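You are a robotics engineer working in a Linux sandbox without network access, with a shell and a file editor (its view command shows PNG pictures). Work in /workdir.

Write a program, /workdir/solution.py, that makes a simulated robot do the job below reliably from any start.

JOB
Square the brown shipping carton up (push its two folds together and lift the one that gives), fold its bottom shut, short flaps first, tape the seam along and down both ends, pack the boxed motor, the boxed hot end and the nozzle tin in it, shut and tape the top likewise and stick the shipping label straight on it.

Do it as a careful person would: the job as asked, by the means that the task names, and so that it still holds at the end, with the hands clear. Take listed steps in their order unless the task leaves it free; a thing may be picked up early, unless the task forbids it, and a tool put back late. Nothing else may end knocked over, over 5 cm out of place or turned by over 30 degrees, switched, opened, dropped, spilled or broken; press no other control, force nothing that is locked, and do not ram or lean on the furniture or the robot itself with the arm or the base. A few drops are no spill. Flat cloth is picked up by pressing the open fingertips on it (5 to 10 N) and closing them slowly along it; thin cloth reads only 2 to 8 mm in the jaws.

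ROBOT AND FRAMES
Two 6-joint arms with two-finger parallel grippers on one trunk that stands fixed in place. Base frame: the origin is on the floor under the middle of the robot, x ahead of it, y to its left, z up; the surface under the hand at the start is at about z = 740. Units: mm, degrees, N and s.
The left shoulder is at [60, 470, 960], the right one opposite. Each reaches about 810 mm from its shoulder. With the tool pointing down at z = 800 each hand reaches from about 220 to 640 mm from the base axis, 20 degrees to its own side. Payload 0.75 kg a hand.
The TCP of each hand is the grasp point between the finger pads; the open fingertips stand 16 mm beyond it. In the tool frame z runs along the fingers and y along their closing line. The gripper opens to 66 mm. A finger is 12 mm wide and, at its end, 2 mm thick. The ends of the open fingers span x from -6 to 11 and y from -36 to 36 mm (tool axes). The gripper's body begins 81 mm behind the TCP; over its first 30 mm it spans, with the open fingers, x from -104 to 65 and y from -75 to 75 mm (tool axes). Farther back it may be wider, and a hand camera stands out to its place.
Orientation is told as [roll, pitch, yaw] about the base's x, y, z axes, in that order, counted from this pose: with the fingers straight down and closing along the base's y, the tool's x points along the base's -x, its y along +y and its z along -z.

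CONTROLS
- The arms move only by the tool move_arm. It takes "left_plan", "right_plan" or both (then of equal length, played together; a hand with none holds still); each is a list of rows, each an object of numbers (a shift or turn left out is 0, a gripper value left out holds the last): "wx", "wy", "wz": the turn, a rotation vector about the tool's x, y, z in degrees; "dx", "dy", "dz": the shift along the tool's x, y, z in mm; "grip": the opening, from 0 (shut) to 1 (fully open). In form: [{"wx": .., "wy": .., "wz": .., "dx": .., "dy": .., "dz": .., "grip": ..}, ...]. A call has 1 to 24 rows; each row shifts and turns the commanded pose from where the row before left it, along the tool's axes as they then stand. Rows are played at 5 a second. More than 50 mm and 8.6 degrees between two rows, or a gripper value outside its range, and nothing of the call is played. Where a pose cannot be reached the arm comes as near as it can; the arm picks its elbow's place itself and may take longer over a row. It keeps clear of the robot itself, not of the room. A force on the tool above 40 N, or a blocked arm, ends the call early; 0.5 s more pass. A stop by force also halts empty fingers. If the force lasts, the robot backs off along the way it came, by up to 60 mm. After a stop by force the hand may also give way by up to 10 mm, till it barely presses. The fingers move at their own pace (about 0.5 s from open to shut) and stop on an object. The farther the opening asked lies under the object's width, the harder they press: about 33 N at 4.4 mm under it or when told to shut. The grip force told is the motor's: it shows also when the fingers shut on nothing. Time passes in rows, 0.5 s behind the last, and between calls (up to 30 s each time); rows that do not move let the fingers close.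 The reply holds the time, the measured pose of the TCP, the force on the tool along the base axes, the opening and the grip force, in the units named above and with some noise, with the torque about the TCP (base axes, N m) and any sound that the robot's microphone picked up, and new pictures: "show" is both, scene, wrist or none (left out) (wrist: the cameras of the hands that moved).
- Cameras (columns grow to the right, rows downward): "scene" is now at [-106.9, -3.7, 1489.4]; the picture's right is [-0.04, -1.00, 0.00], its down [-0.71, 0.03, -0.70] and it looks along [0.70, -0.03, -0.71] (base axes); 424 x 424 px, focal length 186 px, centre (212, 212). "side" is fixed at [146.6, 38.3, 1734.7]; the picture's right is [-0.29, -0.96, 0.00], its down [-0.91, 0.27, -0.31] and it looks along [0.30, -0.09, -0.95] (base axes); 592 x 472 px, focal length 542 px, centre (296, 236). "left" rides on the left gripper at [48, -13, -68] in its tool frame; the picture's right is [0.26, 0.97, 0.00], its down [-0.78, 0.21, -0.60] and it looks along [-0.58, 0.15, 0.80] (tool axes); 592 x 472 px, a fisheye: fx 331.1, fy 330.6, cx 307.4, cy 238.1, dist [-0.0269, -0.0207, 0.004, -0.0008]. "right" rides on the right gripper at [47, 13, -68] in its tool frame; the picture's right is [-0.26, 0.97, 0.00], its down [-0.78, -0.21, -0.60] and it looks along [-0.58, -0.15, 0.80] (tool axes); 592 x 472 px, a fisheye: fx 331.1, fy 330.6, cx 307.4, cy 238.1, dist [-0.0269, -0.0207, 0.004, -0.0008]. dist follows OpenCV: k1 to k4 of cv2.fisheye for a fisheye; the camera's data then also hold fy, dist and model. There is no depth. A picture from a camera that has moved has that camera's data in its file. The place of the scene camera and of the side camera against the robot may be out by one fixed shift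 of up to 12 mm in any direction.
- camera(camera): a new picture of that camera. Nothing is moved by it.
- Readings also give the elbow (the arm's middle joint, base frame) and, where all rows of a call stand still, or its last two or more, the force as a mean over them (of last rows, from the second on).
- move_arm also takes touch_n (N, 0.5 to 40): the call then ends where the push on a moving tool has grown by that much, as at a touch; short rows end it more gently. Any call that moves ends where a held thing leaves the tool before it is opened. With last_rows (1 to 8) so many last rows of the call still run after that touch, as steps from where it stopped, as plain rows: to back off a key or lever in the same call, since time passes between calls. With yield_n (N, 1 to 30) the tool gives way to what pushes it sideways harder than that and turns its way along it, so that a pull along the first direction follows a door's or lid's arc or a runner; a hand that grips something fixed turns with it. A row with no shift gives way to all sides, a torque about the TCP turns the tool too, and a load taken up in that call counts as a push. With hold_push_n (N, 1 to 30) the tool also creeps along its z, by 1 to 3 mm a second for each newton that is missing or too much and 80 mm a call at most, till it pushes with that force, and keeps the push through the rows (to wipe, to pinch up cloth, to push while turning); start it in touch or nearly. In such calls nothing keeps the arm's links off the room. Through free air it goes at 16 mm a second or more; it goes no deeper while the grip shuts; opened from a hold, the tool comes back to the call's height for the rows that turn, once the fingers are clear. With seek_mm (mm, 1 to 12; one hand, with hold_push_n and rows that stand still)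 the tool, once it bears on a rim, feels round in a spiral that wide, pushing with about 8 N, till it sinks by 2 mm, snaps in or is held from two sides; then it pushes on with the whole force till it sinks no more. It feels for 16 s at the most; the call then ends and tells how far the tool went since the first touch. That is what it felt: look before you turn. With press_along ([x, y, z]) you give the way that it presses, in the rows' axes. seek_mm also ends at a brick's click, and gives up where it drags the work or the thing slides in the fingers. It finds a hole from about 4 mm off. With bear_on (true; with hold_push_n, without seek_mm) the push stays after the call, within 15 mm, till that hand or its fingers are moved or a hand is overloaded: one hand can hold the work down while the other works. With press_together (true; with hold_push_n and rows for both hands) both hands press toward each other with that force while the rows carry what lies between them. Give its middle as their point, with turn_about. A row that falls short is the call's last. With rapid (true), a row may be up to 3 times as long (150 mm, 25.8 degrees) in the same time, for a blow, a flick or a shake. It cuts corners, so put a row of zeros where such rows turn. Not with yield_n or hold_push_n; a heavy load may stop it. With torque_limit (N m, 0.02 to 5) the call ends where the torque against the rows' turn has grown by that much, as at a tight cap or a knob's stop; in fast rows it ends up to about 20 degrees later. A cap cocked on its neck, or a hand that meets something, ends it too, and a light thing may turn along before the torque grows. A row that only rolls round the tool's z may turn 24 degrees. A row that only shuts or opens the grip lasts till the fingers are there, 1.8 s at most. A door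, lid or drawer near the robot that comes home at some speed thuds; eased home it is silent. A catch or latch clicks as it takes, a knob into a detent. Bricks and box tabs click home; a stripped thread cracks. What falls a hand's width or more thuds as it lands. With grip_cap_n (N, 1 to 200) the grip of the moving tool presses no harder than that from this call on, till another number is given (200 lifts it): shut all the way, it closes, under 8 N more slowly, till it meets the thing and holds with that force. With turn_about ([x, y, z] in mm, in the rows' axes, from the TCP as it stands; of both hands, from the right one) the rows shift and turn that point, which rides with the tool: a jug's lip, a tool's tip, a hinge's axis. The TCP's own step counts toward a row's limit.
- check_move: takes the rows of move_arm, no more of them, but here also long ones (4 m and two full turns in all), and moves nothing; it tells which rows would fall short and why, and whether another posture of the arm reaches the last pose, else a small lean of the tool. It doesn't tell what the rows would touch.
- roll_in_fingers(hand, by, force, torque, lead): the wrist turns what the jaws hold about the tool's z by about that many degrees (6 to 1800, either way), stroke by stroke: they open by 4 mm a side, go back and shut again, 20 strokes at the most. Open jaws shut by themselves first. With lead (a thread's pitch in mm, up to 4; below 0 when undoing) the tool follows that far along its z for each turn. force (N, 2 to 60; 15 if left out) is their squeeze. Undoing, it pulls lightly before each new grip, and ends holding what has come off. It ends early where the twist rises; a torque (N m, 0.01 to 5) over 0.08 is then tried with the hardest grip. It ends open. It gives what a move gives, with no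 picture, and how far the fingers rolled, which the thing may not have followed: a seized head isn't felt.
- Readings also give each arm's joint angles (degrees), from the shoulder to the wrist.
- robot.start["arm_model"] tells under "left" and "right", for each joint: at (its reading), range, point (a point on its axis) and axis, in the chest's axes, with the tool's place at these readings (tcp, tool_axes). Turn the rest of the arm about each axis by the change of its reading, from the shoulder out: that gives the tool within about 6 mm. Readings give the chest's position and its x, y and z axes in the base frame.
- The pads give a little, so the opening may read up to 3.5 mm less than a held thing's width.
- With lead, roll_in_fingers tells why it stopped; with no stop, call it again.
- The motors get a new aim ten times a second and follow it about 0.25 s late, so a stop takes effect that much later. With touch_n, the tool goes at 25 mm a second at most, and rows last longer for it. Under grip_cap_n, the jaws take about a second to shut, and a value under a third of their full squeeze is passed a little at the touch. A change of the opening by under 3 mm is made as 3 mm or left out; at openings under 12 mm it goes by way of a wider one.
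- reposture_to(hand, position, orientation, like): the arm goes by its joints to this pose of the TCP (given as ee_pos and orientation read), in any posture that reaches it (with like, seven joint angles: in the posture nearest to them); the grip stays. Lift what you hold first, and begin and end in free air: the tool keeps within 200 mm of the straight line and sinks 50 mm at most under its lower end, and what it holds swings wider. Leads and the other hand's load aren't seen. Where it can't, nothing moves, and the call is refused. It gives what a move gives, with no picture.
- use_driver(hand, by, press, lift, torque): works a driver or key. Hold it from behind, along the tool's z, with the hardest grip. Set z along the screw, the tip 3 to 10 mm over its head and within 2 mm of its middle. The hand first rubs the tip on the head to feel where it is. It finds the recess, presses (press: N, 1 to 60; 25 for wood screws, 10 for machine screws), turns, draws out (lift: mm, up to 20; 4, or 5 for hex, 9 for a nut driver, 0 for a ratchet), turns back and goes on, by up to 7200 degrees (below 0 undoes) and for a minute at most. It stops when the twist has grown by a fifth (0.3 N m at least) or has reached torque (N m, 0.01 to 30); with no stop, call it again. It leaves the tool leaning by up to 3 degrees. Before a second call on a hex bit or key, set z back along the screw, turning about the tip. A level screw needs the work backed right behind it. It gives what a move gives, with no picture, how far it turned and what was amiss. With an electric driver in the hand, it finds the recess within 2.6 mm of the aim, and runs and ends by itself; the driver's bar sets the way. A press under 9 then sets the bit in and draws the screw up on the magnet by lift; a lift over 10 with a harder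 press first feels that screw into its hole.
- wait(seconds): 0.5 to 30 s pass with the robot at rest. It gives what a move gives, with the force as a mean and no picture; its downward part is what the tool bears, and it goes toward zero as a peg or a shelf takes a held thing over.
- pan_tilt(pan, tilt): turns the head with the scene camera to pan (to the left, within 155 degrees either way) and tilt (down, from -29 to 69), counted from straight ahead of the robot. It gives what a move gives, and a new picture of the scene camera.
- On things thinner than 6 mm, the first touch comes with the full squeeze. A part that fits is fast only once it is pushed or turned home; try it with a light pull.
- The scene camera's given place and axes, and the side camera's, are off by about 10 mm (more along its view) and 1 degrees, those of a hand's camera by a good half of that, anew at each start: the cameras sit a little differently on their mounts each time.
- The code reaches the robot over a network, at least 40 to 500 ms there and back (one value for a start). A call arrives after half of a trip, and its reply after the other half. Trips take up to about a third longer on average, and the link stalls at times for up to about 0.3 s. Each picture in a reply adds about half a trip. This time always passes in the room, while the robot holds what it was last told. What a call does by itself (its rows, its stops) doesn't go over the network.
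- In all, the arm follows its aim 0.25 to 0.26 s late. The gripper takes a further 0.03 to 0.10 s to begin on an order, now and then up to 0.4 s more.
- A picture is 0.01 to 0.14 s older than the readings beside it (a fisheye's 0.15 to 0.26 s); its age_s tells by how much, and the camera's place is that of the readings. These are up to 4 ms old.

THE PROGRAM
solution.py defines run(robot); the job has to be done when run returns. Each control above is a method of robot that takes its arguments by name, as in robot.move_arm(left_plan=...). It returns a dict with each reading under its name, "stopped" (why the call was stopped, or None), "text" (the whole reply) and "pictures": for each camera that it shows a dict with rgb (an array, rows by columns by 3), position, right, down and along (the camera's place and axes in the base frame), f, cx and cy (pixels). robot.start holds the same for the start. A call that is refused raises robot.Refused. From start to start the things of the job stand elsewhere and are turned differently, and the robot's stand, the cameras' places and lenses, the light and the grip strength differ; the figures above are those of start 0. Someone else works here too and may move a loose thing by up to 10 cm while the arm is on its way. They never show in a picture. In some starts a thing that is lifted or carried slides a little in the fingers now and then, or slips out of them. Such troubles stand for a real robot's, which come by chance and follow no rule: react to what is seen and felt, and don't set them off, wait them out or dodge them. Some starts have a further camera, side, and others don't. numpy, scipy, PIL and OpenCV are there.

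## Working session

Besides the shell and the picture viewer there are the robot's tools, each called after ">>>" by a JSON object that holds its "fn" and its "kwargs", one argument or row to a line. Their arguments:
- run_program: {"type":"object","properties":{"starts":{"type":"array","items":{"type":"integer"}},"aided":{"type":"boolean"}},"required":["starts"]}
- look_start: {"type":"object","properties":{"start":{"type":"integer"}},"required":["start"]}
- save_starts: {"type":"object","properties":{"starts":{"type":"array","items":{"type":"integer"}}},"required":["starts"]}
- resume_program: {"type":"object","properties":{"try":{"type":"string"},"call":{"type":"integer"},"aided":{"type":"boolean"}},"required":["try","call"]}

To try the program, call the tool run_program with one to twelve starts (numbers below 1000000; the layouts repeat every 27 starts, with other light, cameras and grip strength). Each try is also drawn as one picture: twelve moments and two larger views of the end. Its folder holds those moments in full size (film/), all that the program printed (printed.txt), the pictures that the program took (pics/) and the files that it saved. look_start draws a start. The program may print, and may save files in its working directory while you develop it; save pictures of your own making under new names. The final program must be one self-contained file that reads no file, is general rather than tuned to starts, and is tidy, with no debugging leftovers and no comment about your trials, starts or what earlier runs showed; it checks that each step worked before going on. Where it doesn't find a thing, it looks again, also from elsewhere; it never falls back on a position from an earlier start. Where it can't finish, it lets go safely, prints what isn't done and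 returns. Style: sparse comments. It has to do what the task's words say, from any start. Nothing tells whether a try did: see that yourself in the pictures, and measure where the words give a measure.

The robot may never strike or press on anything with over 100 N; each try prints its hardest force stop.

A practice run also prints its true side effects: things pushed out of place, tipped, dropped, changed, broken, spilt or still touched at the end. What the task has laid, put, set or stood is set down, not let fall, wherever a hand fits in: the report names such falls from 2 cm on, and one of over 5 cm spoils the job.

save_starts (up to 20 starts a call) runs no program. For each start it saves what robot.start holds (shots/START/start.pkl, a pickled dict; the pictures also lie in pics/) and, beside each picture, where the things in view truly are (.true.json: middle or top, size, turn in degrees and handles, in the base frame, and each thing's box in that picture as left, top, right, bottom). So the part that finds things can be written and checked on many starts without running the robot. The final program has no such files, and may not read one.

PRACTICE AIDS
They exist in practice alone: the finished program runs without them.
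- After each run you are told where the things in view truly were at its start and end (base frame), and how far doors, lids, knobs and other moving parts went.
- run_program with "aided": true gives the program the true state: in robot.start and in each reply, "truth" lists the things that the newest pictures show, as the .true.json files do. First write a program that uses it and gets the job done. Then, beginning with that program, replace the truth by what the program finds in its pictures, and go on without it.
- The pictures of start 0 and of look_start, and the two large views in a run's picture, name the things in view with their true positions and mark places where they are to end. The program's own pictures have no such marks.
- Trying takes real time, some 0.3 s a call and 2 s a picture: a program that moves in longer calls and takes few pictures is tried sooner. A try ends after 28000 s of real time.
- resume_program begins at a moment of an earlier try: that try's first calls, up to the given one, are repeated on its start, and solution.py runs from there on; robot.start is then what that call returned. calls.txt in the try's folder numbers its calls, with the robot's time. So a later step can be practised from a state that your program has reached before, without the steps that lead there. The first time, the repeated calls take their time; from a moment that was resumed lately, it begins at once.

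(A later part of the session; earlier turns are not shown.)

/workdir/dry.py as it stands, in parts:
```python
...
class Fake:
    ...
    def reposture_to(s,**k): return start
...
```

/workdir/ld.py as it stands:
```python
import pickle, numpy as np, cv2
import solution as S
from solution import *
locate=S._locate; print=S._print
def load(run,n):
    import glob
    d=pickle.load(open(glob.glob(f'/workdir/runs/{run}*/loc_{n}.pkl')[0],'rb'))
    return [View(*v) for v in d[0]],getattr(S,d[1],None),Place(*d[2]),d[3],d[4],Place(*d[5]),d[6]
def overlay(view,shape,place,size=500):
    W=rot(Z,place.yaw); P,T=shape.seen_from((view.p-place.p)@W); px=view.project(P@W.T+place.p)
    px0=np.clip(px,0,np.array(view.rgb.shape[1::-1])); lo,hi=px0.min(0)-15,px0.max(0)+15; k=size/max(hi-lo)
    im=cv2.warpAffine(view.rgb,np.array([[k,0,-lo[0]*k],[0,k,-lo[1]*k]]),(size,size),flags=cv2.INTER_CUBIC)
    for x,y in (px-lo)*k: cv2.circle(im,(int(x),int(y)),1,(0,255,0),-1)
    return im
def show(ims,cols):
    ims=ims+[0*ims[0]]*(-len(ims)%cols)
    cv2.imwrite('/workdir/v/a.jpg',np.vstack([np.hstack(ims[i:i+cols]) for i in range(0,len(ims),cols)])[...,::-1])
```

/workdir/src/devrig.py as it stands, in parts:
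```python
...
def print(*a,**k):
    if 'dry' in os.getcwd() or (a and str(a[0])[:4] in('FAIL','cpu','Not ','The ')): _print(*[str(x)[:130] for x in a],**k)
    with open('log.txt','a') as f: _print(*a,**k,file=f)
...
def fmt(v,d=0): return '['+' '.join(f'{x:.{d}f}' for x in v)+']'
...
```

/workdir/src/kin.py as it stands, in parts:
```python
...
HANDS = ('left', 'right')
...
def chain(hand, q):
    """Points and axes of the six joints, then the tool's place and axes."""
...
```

```bash
cd /workdir && cat > /tmp/t.py <<'E'
from ld import *
for s in (5,6):
  L=pickle.load(open(f'runs/093_start{s}/log.pkl','rb'))
  for h in HANDS:
    print(s,h,' '.join(fmt(chain(h,l[5])[2]-chain(h,l[2])[2]) for l in L if l[1]==h and l[0]=='find'))
L=pickle.load(open(f'runs/093_start6/log.pkl','rb'))
for l in L:
    if l[0] in('spread_long_flaps','fold_short_flaps','stand_upright'): print(l[0],l[1][0],fmt(chain(l[1],l[5])[2]-chain(l[1],l[2])[2]),fmt(l[5]-l[2],1),fmt(l[3]),fmt(l[4],1),l[6],fmt(l[7]))
E
./py /tmp/t.py
```

```text
5 left [-2 -1 -1] [-1 1 -5] [-2 -3 -4] [1 1 -3] [-0 -0 -3] [1 1 -3] [1 1 -3] [-1 -3 -2] [0 0 -5] [1 -1 0] [0 -3 -0] [-1 -2 -1] [-1 -2 0]
5 right [1 2 -0] [-2 2 -3] [1 -1 -2] [3 -2 -3] [1 -1 -3] [1 -2 -1] [-0 -1 -2] [-0 -4 1] [-0 -1 2] [1 -1 1] [2 -1 0] [2 1 20] [-1 -1 22] [-1 -1 20]
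6 left [-1 -1 -2] [1 2 -5] [-0 -1 -2] [-4 3 -4] [-5 4 -4] [-4 3 -4] [-4 3 -6] [-5 1 -2] [-5 5 -4] [-4 4 -4] [-3 4 -1] [-6 2 -2] [-5 4 -4] [-5 6 -4]
6 right [-2 0 0] [-0 0 -6] [0 -1 -4] [1 -0 -2] [0 -1 -4] [-0 -1 -3] [-0 -1 -3] [-0 -1 -2] [-2 2 0] [0 1 -1] [1 0 -1] [2 2 2] [-8 5 20] [-8 5 21]
fold_short_flaps l [-3 4 -7] [-0.0 -0.5 1.7 -0.2 -0.6 0.2] [-1 -1 1 -1 -1 1] [0.0 0.0 0.0 0.0 0.0 0.0] 1 [9 -8 2]
fold_short_flaps r [1 -1 -5] [-0.1 0.4 0.2 -0.2 0.0 0.2] [-1 -1 1 -1 -1 1] [0.0 0.0 0.0 0.0 0.0 0.0] 1 [10 9 3]
fold_short_flaps l [-5 4 -3] [-0.1 -0.8 1.8 0.7 -0.8 -1.0] [-1 1 1 1 -1 -1] [0.0 0.0 0.0 0.0 0.0 0.0] 1 [1 -0 4]
fold_short_flaps r [0 -1 -1] [-0.0 0.0 0.1 -0.3 0.0 0.4] [-1 1 1 1 -1 -1] [0.0 0.0 0.0 0.0 0.0 0.0] 1 [-0 1 4]
fold_short_flaps l [-9 -16 4] [1.9 -0.2 -0.4 0.0 -0.9 0.9] [-1 -1 1 -1 -1 -1] [0.0 0.9 -1.8 0.0 0.9 0.0] 3 [7 -18 1]
fold_short_flaps r [-10 13 1] [1.7 0.0 -0.2 0.2 -0.8 0.4] [-1 -1 1 -1 -1 -1] [0.0 0.0 0.0 0.0 0.0 0.0] 3 [8 17 1]
fold_short_flaps l [0 -0 -2] [-0.0 0.4 -0.4 -0.0 0.4 0.0] [-1 -1 -1 -1 1 1] [0.0 0.9 -1.8 0.0 0.9 0.0] 1 [1 -2 -5]
fold_short_flaps r [1 -1 -5] [-0.1 0.4 0.1 -0.0 -0.0 -0.2] [-1 -1 -1 -1 1 1] [0.0 0.0 0.0 0.0 0.0 0.0] 1 [1 2 -5]
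stand_upright r [0 -0 -1] [-0.1 0.2 0.2 -0.5 0.3 0.1] [1 1 1 -1 -1 1] [0.0 0.0 0.0 0.0 0.0 0.0] 1 [-0 1 3]
stand_upright r [0 2 9] [-0.1 -1.1 0.0 -0.4 0.1 -1.2] [1 1 -1 -1 1 1] [0.0 0.0 0.0 0.0 0.0 0.0] 1 [-1 -8 8]
stand_upright r [-0 3 9] [-0.1 -0.9 -0.0 -0.9 0.0 -1.1] [-1 1 -1 -1 -1 -1] [0.0 2.0 0.0 0.8 -0.2 2.0] 1 [-2 -6 3]
stand_upright r [-4 11 10] [1.3 1.1 -4.0 -1.1 2.4 3.4] [-1 1 -1 1 1 1] [0.0 2.0 0.0 0.8 -0.2 2.0] 1 [-12 -10 -3]
stand_upright r [-5 11 10] [1.2 0.8 -3.4 -0.8 2.4 3.1] [-1 1 1 1 -1 -1] [0.0 2.0 0.0 0.8 -0.2 2.0] 1 [2 1 3]
stand_upright r [-4 12 5] [1.2 2.7 -5.9 -0.6 3.4 3.5] [-1 -1 -1 -1 1 1] [0.0 2.0 0.0 0.8 -0.2 2.0] 1 [1 0 -5]
spread_long_flaps l [-5 3 -1] [0.2 -0.9 1.6 0.2 -0.7 -0.9] [-1 1 -1 1 -1 -1] [0.0 0.0 0.0 0.0 0.0 0.0] 1 [-6 6 1]
spread_long_flaps r [-5 10 30] [1.3 -1.2 -3.5 -2.7 2.4 2.0] [-1 1 -1 1 -1 -1] [0.0 0.0 0.0 0.0 0.0 0.0] 1 [-8 -8 -1]
spread_long_flaps l [-5 6 -2] [0.1 -0.8 1.6 0.5 -0.4 -1.0] [1 1 1 1 -1 -1] [0.0 0.0 0.0 0.0 0.0 0.0] 3 [2 -0 3]
spread_long_flaps r [-1 11 35] [1.0 -1.6 -3.3 -2.5 2.5 1.7] [-1 1 -1 -0 1 -1] [0.0 0.0 0.0 0.0 0.0 0.0] 3 [-2 -2 3]
spread_long_flaps l [-5 4 -5] [0.2 -0.5 1.6 -0.2 -0.5 -0.2] [-1 -1 -1 -1 1 1] [0.0 0.0 0.0 0.0 0.0 0.0] 1 [1 -1 -5]
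spread_long_flaps r [-6 11 24] [1.5 -0.5 -3.7 -2.9 2.4 2.4] [1 -1 -1 -1 1 1] [0.0 0.0 0.0 0.0 0.0 0.0] 1 [2 2 -4]
```

```bash
cd /workdir && sed -n '205,216p' runs/093_start6/calls.txt | cut -c1-250; grep -il "short\|reach" runs/093*/calls.txt; ./py -c "
import pickle
print(pickle.load(open('runs/093_start6/mark_208.pkl','rb'))['reply']['text'][:900])"; cat > /tmp/t.py <<'E'
from ld import *
L=pickle.load(open(f'runs/093_start6/log.pkl','rb'))
for l in L:
    if l[0] in('take_back_flap','open_tube','push_folds_together','stand_upright','lay_down','park'): print(l[0][:9],l[1][0],fmt(chain(l[1],l[5])[2]-chain(l[1],l[2])[2]),fmt(l[5]-l[2],1),'wrist',fmt(chain(l[1],l[2])[0][3]),fmt(l[2]),fmt(l[7]))
E
./py /tmp/t.py
```

```text
205 473.2 s move_arm
206 473.3 s camera
207 473.4 s camera
208 473.5 s camera
209 477.8 s move_arm
210 482.3 s move_arm
211 483.7 s move_arm
212 484.5 s move_arm
213 485.2 s move_arm
214 486.0 s move_arm
215 487.8 s move_arm
216 489.1 s move_arm
clock: 473.2
left_ee_pos: [305.5, 169.7, 1096.4]
left_orientation: [-2.1, -21.7, -48.1]
left_contact_force: [2.2, -1.5, -2.7]
left_mean force: [1.28, -1.25, -2.6]
left_ft_torque: [0.11, 0.23, 0.0]
left_gripper_width: 65.5
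left_grip_force: 0.1
left_joint angles: [50.0, -8.6, 0.0, 95.4, 1.5, 71.4, 1.2]
left_elbow: [69.1, 458.8, 1265.9]
right_ee_pos: [317.8, -149.7, 1096.7]
right_orientation: [-3.6, -18.9, 58.7]
right_contact_force: [4.4, 3.8, 1.4]
right_mean force: [2.55, 2.46, -2.16]
right_ft_torque: [-0.16, 0.21, 0.02]
right_gripper_width: 65.9
right_grip_force: 0.1
right_joint angles: [51.8, -2.5, 0.0, 88.1, -1.3, 75.2, -6.2]
right_elbow: [89.0, -434.1, 1261.8]
left joints allow a turn about the tool's z of: [170.0, -170.0]
right joints allow a turn about the tool's z of: [180.0, -160.0]
chest position: [0.0, -0.0, 960.0]
chest axes: [[1.0, 0.0, 0.0], [0.0, 1.0, 0.0], [0.0, 0.0, 1.0]]
h
park l [0 1 -0] [0.0 -0.0 0.1 -0.2 -0.1 -0.1] wrist [279 411 1257] [15 -25 115 0 80 10] [1 0 -4]
park r [-0 -1 -1] [0.0 -0.0 0.1 -0.2 0.1 0.0] wrist [279 -411 1257] [15 -25 115 0 80 10] [1 -1 -5]
take_back l [-1 2 -2] [0.0 0.1 0.3 0.3 0.0 -1.1] wrist [260 145 988] [58 24 113 -83 23 -162] [-0 1 2]
take_back r [-1 -2 -3] [0.0 0.2 0.2 0.2 0.2 -0.3] wrist [250 -101 988] [63 29 105 -69 37 17] [-0 0 3]
take_back l [1 2 -1] [-0.2 0.2 0.3 -0.5 0.5 0.4] wrist [229 159 895] [61 36 118 -127 39 -114] [2 -2 4]
take_back r [1 -3 -1] [-0.1 0.0 0.2 0.0 0.2 -0.5] wrist [216 -107 895] [67 40 108 -99 45 52] [1 2 4]
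take_back l [0 1 -2] [0.1 0.4 -0.1 0.2 0.4 -0.1] wrist [235 159 893] [61 37 118 -128 38 -114] [-1 0 -8]
take_back r [-4 2 -2] [0.7 0.3 0.1 -0.2 0.4 0.5] wrist [222 -107 888] [66 41 108 -100 45 53] [-3 -1 -4]
take_back l [2 -5 9] [0.1 -0.9 -0.4 0.1 -0.1 -0.3] wrist [257 159 880] [58 40 114 -131 37 -113] [-5 6 10]
take_back r [-1 1 2] [0.1 -0.3 0.3 -0.2 -0.2 0.2] wrist [224 -111 879] [65 43 108 -109 52 59] [1 1 3]
take_back r [-4 3 -2] [0.5 0.1 0.0 0.3 -0.3 -0.0] wrist [247 -116 873] [62 44 106 -113 52 61] [3 7 -9]
take_back r [1 -0 2] [-0.1 -0.3 0.1 -0.0 0.0 0.7] wrist [231 -120 844] [64 48 107 -118 62 67] [2 4 1]
open_tube l [-0 0 1] [-0.2 -0.2 0.2 -0.1 -0.4 -0.4] wrist [241 175 1008] [58 17 121 -82 25 -161] [4 -7 -5]
open_tube l [-1 1 -1] [-0.1 0.2 -0.1 0.1 0.4 0.0] wrist [500 247 1056] [27 34 79 18 59 22] [-5 2 1]
open_tube l [-2 1 -2] [-0.1 0.1 0.2 0.4 0.1 -0.3] wrist [500 237 997] [28 40 80 20 51 20] [2 0 4]
open_tube l [8 10 -1] [-1.3 0.1 -0.1 -0.5 0.3 0.1] wrist [492 206 913] [31 52 77 72 44 -19] [-5 6 3]
open_tube r [5 -8 -1] [-0.8 -0.1 0.3 0.8 0.1 -0.6] wrist [223 -121 897] [65 39 111 -121 73 65] [3 4 -8]
open_tube l [-0 0 -6] [-0.0 0.6 0.2 0.0 -0.3 0.2] wrist [497 291 1099] [22 27 83 23 62 16] [1 -1 -6]
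park l [1 0 -3] [-0.2 0.3 0.3 0.1 -0.3 -0.6] wrist [279 411 1257] [15 -25 115 -0 80 10] [6 -2 2]
open_tube r [1 0 4] [-0.0 -0.6 0.4 0.1 -0.7 -0.5] wrist [426 -104 1212] [45 35 48 5 93 -48] [-11 -11 -6]
open_tube r [1 1 8] [-0.0 -0.4 -0.9 0.2 0.3 -0.2] wrist [426 -104 1181] [45 34 55 5 87 -48] [10 11 9]
open_tube r [1 1 -1] [-0.0 0.1 0.1 0.3 -0.5 -0.3] wrist [390 -140 1221] [45 22 67 6 71 -50] [11 11 3]
open_tube r [1 3 2] [-0.0 -0.0 -0.1 0.5 -0.8 -0.5] wrist [340 -210 1251] [43 4 86 6 70 -52] [7 7 1]
push_fold l [0 -0 -3] [0.0 0.2 0.3 -0.1 -0.4 0.3] wrist [300 195 1219] [49 1 96 19 61 -44] [0 -1 4]
push_fold r [0 -1 -0] [-0.1 0.1 -0.1 -0.1 0.2 0.2] wrist [435 -214 1219] [34 19 72 25 75 -63] [-9 -5 -4]
push_fold l [0 -0 -1] [-0.2 0.1 0.1 0.6 -0.1 -0.6] wrist [300 195 1159] [49 4 105 22 51 -49] [0 -1 6]
push_fold r [0 -1 -0] [-0.1 0.1 -0.1 0.0 0.2 0.4] wrist [435 -214 1159] [34 20 81 26 65 -67] [1 1 5]
push_fold l [1 0 -2] [-0.2 0.1 0.3 0.3 -0.4 -0.5] wrist [300 195 1159] [49 4 105 22 51 -49] [-0 -0 4]
push_fold r [0 -0 -1] [-0.1 0.2 -0.0 0.1 0.1 -0.2] wrist [435 -214 1159] [34 20 81 26 65 -67] [-2 -2 4]
push_fold l [-28 -9 -5] [2.8 -0.9 2.1 0.8 -0.2 1.1] wrist [360 129 1160] [49 20 81 20 56 -46] [-15 11 -1]
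push_fold r [31 -22 -0] [-3.2 0.4 -0.8 -1.2 0.3 -1.1] wrist [423 -62 1158] [48 43 44 21 75 -47] [-2 -13 -2]
push_fold l [-4 2 -3] [0.2 -0.5 1.2 0.2 -0.7 -0.0] wrist [319 181 1159] [48 8 99 23 53 -53] [7 -8 -1]
push_fold r [-3 5 -1] [0.5 0.4 -0.3 0.3 0.0 0.0] wrist [471 -151 1159] [38 35 58 23 71 -57] [12 11 5]
push_fold l [-5 3 -5] [0.1 -0.6 1.7 0.5 -0.7 -0.6] wrist [319 181 1159] [48 8 99 23 53 -53] [6 -8 1]
push_fold r [0 -0 -5] [-0.1 0.4 0.4 0.3 -0.3 -0.2] wrist [471 -151 1159] [38 35 58 23 71 -57] [6 4 -1]
push_fold l [-3 4 -4] [0.0 -0.7 1.5 -0.1 -0.4 -0.1] wrist [319 181 1219] [48 6 91 21 64 -48] [1 -1 -4]
push_fold r [2 -1 -1] [-0.1 0.4 -0.6 -0.2 0.3 0.2] wrist [471 -151 1219] [38 36 44 22 82 -52] [-13 -9 -6]
park l [-4 3 -2] [-0.6 -0.8 1.1 0.1 -0.2 -0.8] wrist [279 411 1257] [15 -25 115 0 80 10] [4 -1 1]
lay_down l [-6 4 -2] [-0.5 -0.5 1.4 -0.5 0.9 -0.4] wrist [342 371 1028] [19 7 130 102 70 -139] [1 0 3]
lay_down r [-2 1 -1] [0.3 -0.0 0.2 0.0 -0.2 0.0] wrist [383 -343 1028] [21 14 120 98 72 -134] [0 -0 4]
lay_down l [-4 4 1] [-0.5 -0.3 1.0 -0.4 0.6 -0.7] wrist [343 361 888] [21 34 129 112 76 -164] [-4 1 6]
lay_down r [1 2 2] [0.2 -0.1 -0.5 -0.3 0.0 0.5] wrist [383 -333 888] [23 37 119 105 76 -157] [-5 -2 5]
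lay_down l [-0 11 -7] [-1.7 0.5 1.3 -0.8 0.7 -0.4] wrist [340 331 919] [26 29 128 113 73 -159] [4 4 -9]
lay_down r [10 -11 -4] [-1.9 0.5 0.2 -0.1 0.2 0.2] wrist [376 -300 919] [28 33 118 107 73 -152] [8 -4 -8]
lay_down l [6 17 0] [-2.5 -0.5 1.4 -0.8 0.8 -0.7] wrist [438 326 879] [21 44 105 100 84 -60] [-7 11 5]
lay_down r [14 -14 -2] [-2.3 0.3 -0.2 -0.5 0.1 0.4] wrist [437 -296 879] [25 45 103 103 82 -58] [-7 -12 2]
lay_down l [-6 4 -1] [-0.4 -0.2 1.0 -0.7 0.7 -0.6] wrist [443 363 844] [16 49 105 98 86 -64] [6 -2 -5]
lay_down r [-13 14 2] [2.2 0.1 -0.6 -0.3 0.4 0.4] wrist [443 -333 844] [20 50 103 101 84 -63] [5 7 -4]
lay_down l [-7 3 -4] [-0.2 -0.2 1.4 -0.4 0.5 -0.6] wrist [439 378 994] [14 25 111 93 82 -75] [8 -2 -4]
lay_down r [-1 1 -4] [0.2 0.7 -0.1 0.0 0.4 0.1] wrist [439 -348 994] [18 26 109 96 79 -74] [8 3 -5]
park l [-4 3 -1] [-0.4 -0.9 0.9 0.0 -0.1 -0.8] wrist [279 411 1257] [15 -25 115 -0 80 10] [7 -2 3]
stand_upr r [0 -0 -1] [-0.1 0.2 0.2 -0.5 0.3 0.1] wrist [75 -156 1014] [87 12 128 -114 68 53] [-0 1 3]
stand_upr r [0 2 9] [-0.1 -1.1 0.0 -0.4 0.1 -1.2] wrist [75 -156 904] [87 32 128 -119 77 72] [-1 -8 8]
stand_upr r [-0 3 9] [-0.1 -0.9 -0.0 -0.9 0.0 -1.1] wrist [127 -127 902] [79 35 120 -126 72 70] [-2 -6 3]
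stand_upr r [-4 11 10] [1.3 1.1 -4.0 -1.1 2.4 3.4] wrist [478 -124 1107] [40 42 55 24 68 -57] [-12 -10 -3]
stand_upr r [-5 11 10] [1.2 0.8 -3.4 -0.8 2.4 3.1] wrist [478 -124 1078] [40 43 58 25 64 -59] [2 1 3]
stand_upr r [-4 12 5] [1.2 2.7 -5.9 -0.6 3.4 3.5] wrist [478 -124 1157] [40 42 46 23 76 -53] [1 0 -5]
```

```bash
cd /workdir
cat > lg.py <<'E'
from ld import *
import sys
L=pickle.load(open(f'runs/{sys.argv[1]}_start{sys.argv[2]}/log.pkl','rb'))
for l in L:
    if any(a in l[0] for a in sys.argv[3:]): print(l[0][:9],l[1][0],fmt(chain(l[1],l[5])[2]),'e',fmt(chain(l[1],l[5])[2]-chain(l[1],l[2])[2]),fmt(l[5]-l[2],1),fmt(l[2]),'F',fmt(l[7]))
E
./py lg.py 093 5 seize roll run_tape; ./py lg.py 093 6 roll run_tape; ./py -c "
from ld import *
for s,ns in (('5',(113,120,123,131)),('6',(116,122,125,133,143))):
  for n in ns:
    T=load('093_start'+s,n)[-1]; print(s,n,[(t['centre'],t.get('handles'),t['yaw'],t['tilt']) for t in T if 'gun' in t['name']])
"
```

```text
seize r [440 -324 895] e [-2 -2 -2] [-0.2 -0.1 0.2 1.5 0.1 -1.8] [28 2 131 -61 17 -102] F [8 4 -3]
seize r [440 -324 820] e [-3 -2 2] [0.0 -0.7 0.4 2.3 -0.1 -2.0] [28 16 134 -118 17 -43] F [2 -1 3]
seize r [437 -324 773] e [-3 -1 -3] [-0.0 0.3 0.5 -1.3 0.4 1.6] [28 24 135 -138 22 -22] F [-4 -2 5]
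run_tape l [352 -7 1033] e [0 -1 -1] [0.1 0.2 0.0 -0.2 -0.3 0.0] [64 19 76 -18 54 32] F [-4 9 -2]
run_tape l [353 -7 993] e [1 -1 -2] [0.1 0.3 -0.1 -0.4 -0.2 0.5] [64 20 82 -20 47 35] F [-0 0 4]
run_tape l [350 -4 938] e [3 -11 36] [0.4 -2.7 -1.4 -1.2 -0.5 0.7] [64 26 90 -23 39 40] F [0 -2 26]
roll r [567 -166 1038] e [-1 -3 -7] [-0.2 0.2 0.7 -0.1 0.1 0.2] [22 21 78 42 44 -47] F [0 -1 0]
roll r [532 -130 1109] e [12 -10 -5] [-1.3 0.9 -0.7 -0.7 0.1 -1.1] [30 15 73 29 48 -29] F [7 -0 -7]
roll r [475 -100 1079] e [26 -23 -6] [-3.4 0.8 -0.2 -1.0 -0.1 -5.7] [45 10 84 0 40 -11] F [18 5 -1]
run_tape l [434 15 969] e [-0 -1 7] [0.1 -0.7 -0.0 0.1 -0.1 -0.1] [37 30 82 62 50 -91] F [-9 6 2]
run_tape l [438 15 963] e [9 -8 61] [-0.3 -4.5 -1.7 2.6 0.4 0.4] [37 35 85 64 48 -96] F [-10 10 35]
roll r [193 129 1044] e [-2 1 -6] [0.0 0.4 -0.1 0.8 -0.2 0.5] [94 41 53 -69 76 28] F [-1 14 -4]
roll r [196 127 1017] e [-1 1 -12] [0.0 0.9 0.2 0.6 -0.2 0.9] [93 38 59 -64 70 36] F [-1 9 -8]
roll r [297 52 1137] e [1 3 -7] [-0.1 1.0 -0.5 0.5 0.4 -0.4] [71 13 72 -19 48 25] F [1 4 -8]
run_tape l [435 16 1002] e [1 -0 1] [-0.0 0.2 -0.7 -0.5 0.3 0.8] [37 28 78 58 53 -84] F [2 -2 -4]
roll r [510 -120 1151] e [2 -4 -3] [-0.5 0.2 0.0 0.4 0.4 -0.3] [33 13 69 19 50 -24] F [-8 -4 -8]
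run_tape l [337 -9 1031] e [-7 2 -2] [0.7 -1.2 2.4 -0.7 -1.4 0.8] [66 20 74 -22 57 41] F [-3 10 -2]
run_tape l [336 -8 990] e [-8 3 -3] [0.6 -1.1 2.4 -0.5 -1.3 0.7] [66 22 80 -24 51 45] F [1 -1 4]
run_tape l [344 -9 936] e [5 -11 35] [0.1 -2.3 -1.8 -1.1 -0.4 0.5] [66 27 88 -28 43 51] F [-3 2 29]
roll r [573 -147 1028] e [-1 -0 -9] [-0.1 0.6 0.2 -0.2 0.4 -0.1] [22 24 78 54 43 -61] F [-1 1 0]
roll r [527 -113 1108] e [4 -6 3] [-0.6 -0.3 0.2 -0.1 -0.5 -0.3] [29 17 76 42 45 -44] F [13 5 -2]
roll r [451 -77 1114] e [5 -5 38] [-0.6 -2.5 -1.2 0.3 -1.3 -1.0] [43 9 91 17 31 -31] F [6 3 12]
run_tape l [426 21 961] e [3 1 2] [-0.5 0.3 -0.4 1.1 0.8 -1.4] [39 26 90 65 42 -91] F [-8 6 1]
run_tape l [425 20 934] e [8 -7 33] [-0.5 -1.8 -1.4 3.6 1.2 -2.5] [39 31 93 69 40 -97] F [-1 2 22]
roll r [175 99 1050] e [-1 -2 5] [0.0 -0.9 0.1 1.1 -0.2 0.5] [96 28 79 -78 63 40] F [-1 2 -1]
roll r [177 99 1020] e [-2 -1 -4] [0.1 -0.1 0.3 1.0 -0.5 0.5] [94 27 82 -74 57 49] F [-2 3 -11]
roll r [280 36 1136] e [-1 -0 1] [-0.1 -0.3 0.3 0.7 -0.3 -0.5] [70 6 86 -18 34 22] F [1 3 -9]
run_tape l [425 22 997] e [2 2 -2] [-0.5 0.3 -0.1 0.6 0.8 -1.2] [39 23 86 59 45 -82] F [-0 -1 -5]
roll r [509 -109 1153] e [-1 -2 8] [-0.1 -0.8 0.1 0.1 -0.2 -0.0] [32 13 74 32 44 -39] F [-10 -5 -9]
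5 113 [([480.0, -303.0, 783.0], [[388.0, -328.0, 783.0]], 4.0, 0)]
5 120 [([480.0, -303.0, 783.0], [[388.0, -328.0, 783.0]], 4.0, 0)]
5 123 [([481.0, -303.0, 783.0], [[389.0, -328.0, 783.0]], 5.0, 0)]
5 131 [([567.0, -181.0, 1090.0], [[561.0, -164.0, 1183.0]], -143.0, 84)]
6 116 [([459.0, -253.0, 783.0], [[365.0, -270.0, 783.0]], 0.0, 0)]
6 122 [([459.0, -253.0, 783.0], [[365.0, -270.0, 783.0]], 0.0, 0)]
6 125 [([459.0, -254.0, 783.0], [[365.0, -272.0, 783.0]], 0.0, 0)]
6 133 [([577.0, -158.0, 1090.0], [[559.0, -156.0, 1184.0]], 68.0, 95)]
6 143 [([574.0, -160.0, 1091.0], [[561.0, -150.0, 1185.0]], -167.0, 89)]
```

View /workdir/runs/093_start5/film.png

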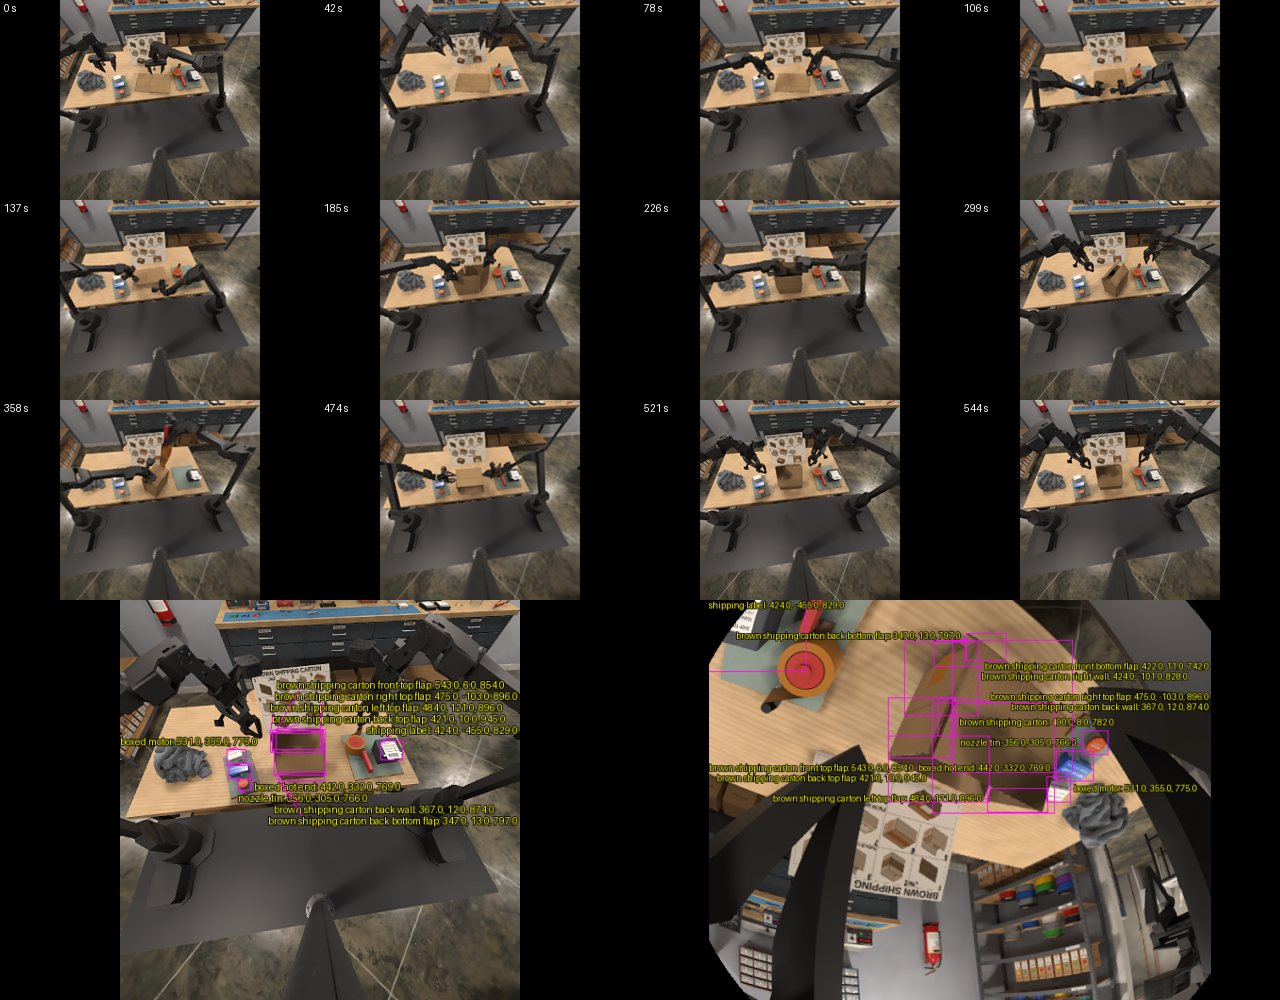

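```bash
cd /workdir && cat > /tmp/t.py <<'E'
from ld import *
ims=[]
for s,n in (('5',131),('6',143)):
    v,m,g,a,k,f,T=load('093_start'+s,n)
    ims+=[overlay(x,m(),f,430) for x in v]
show(ims,3)
E
./py /tmp/t.py
```

```text
(no output)
```

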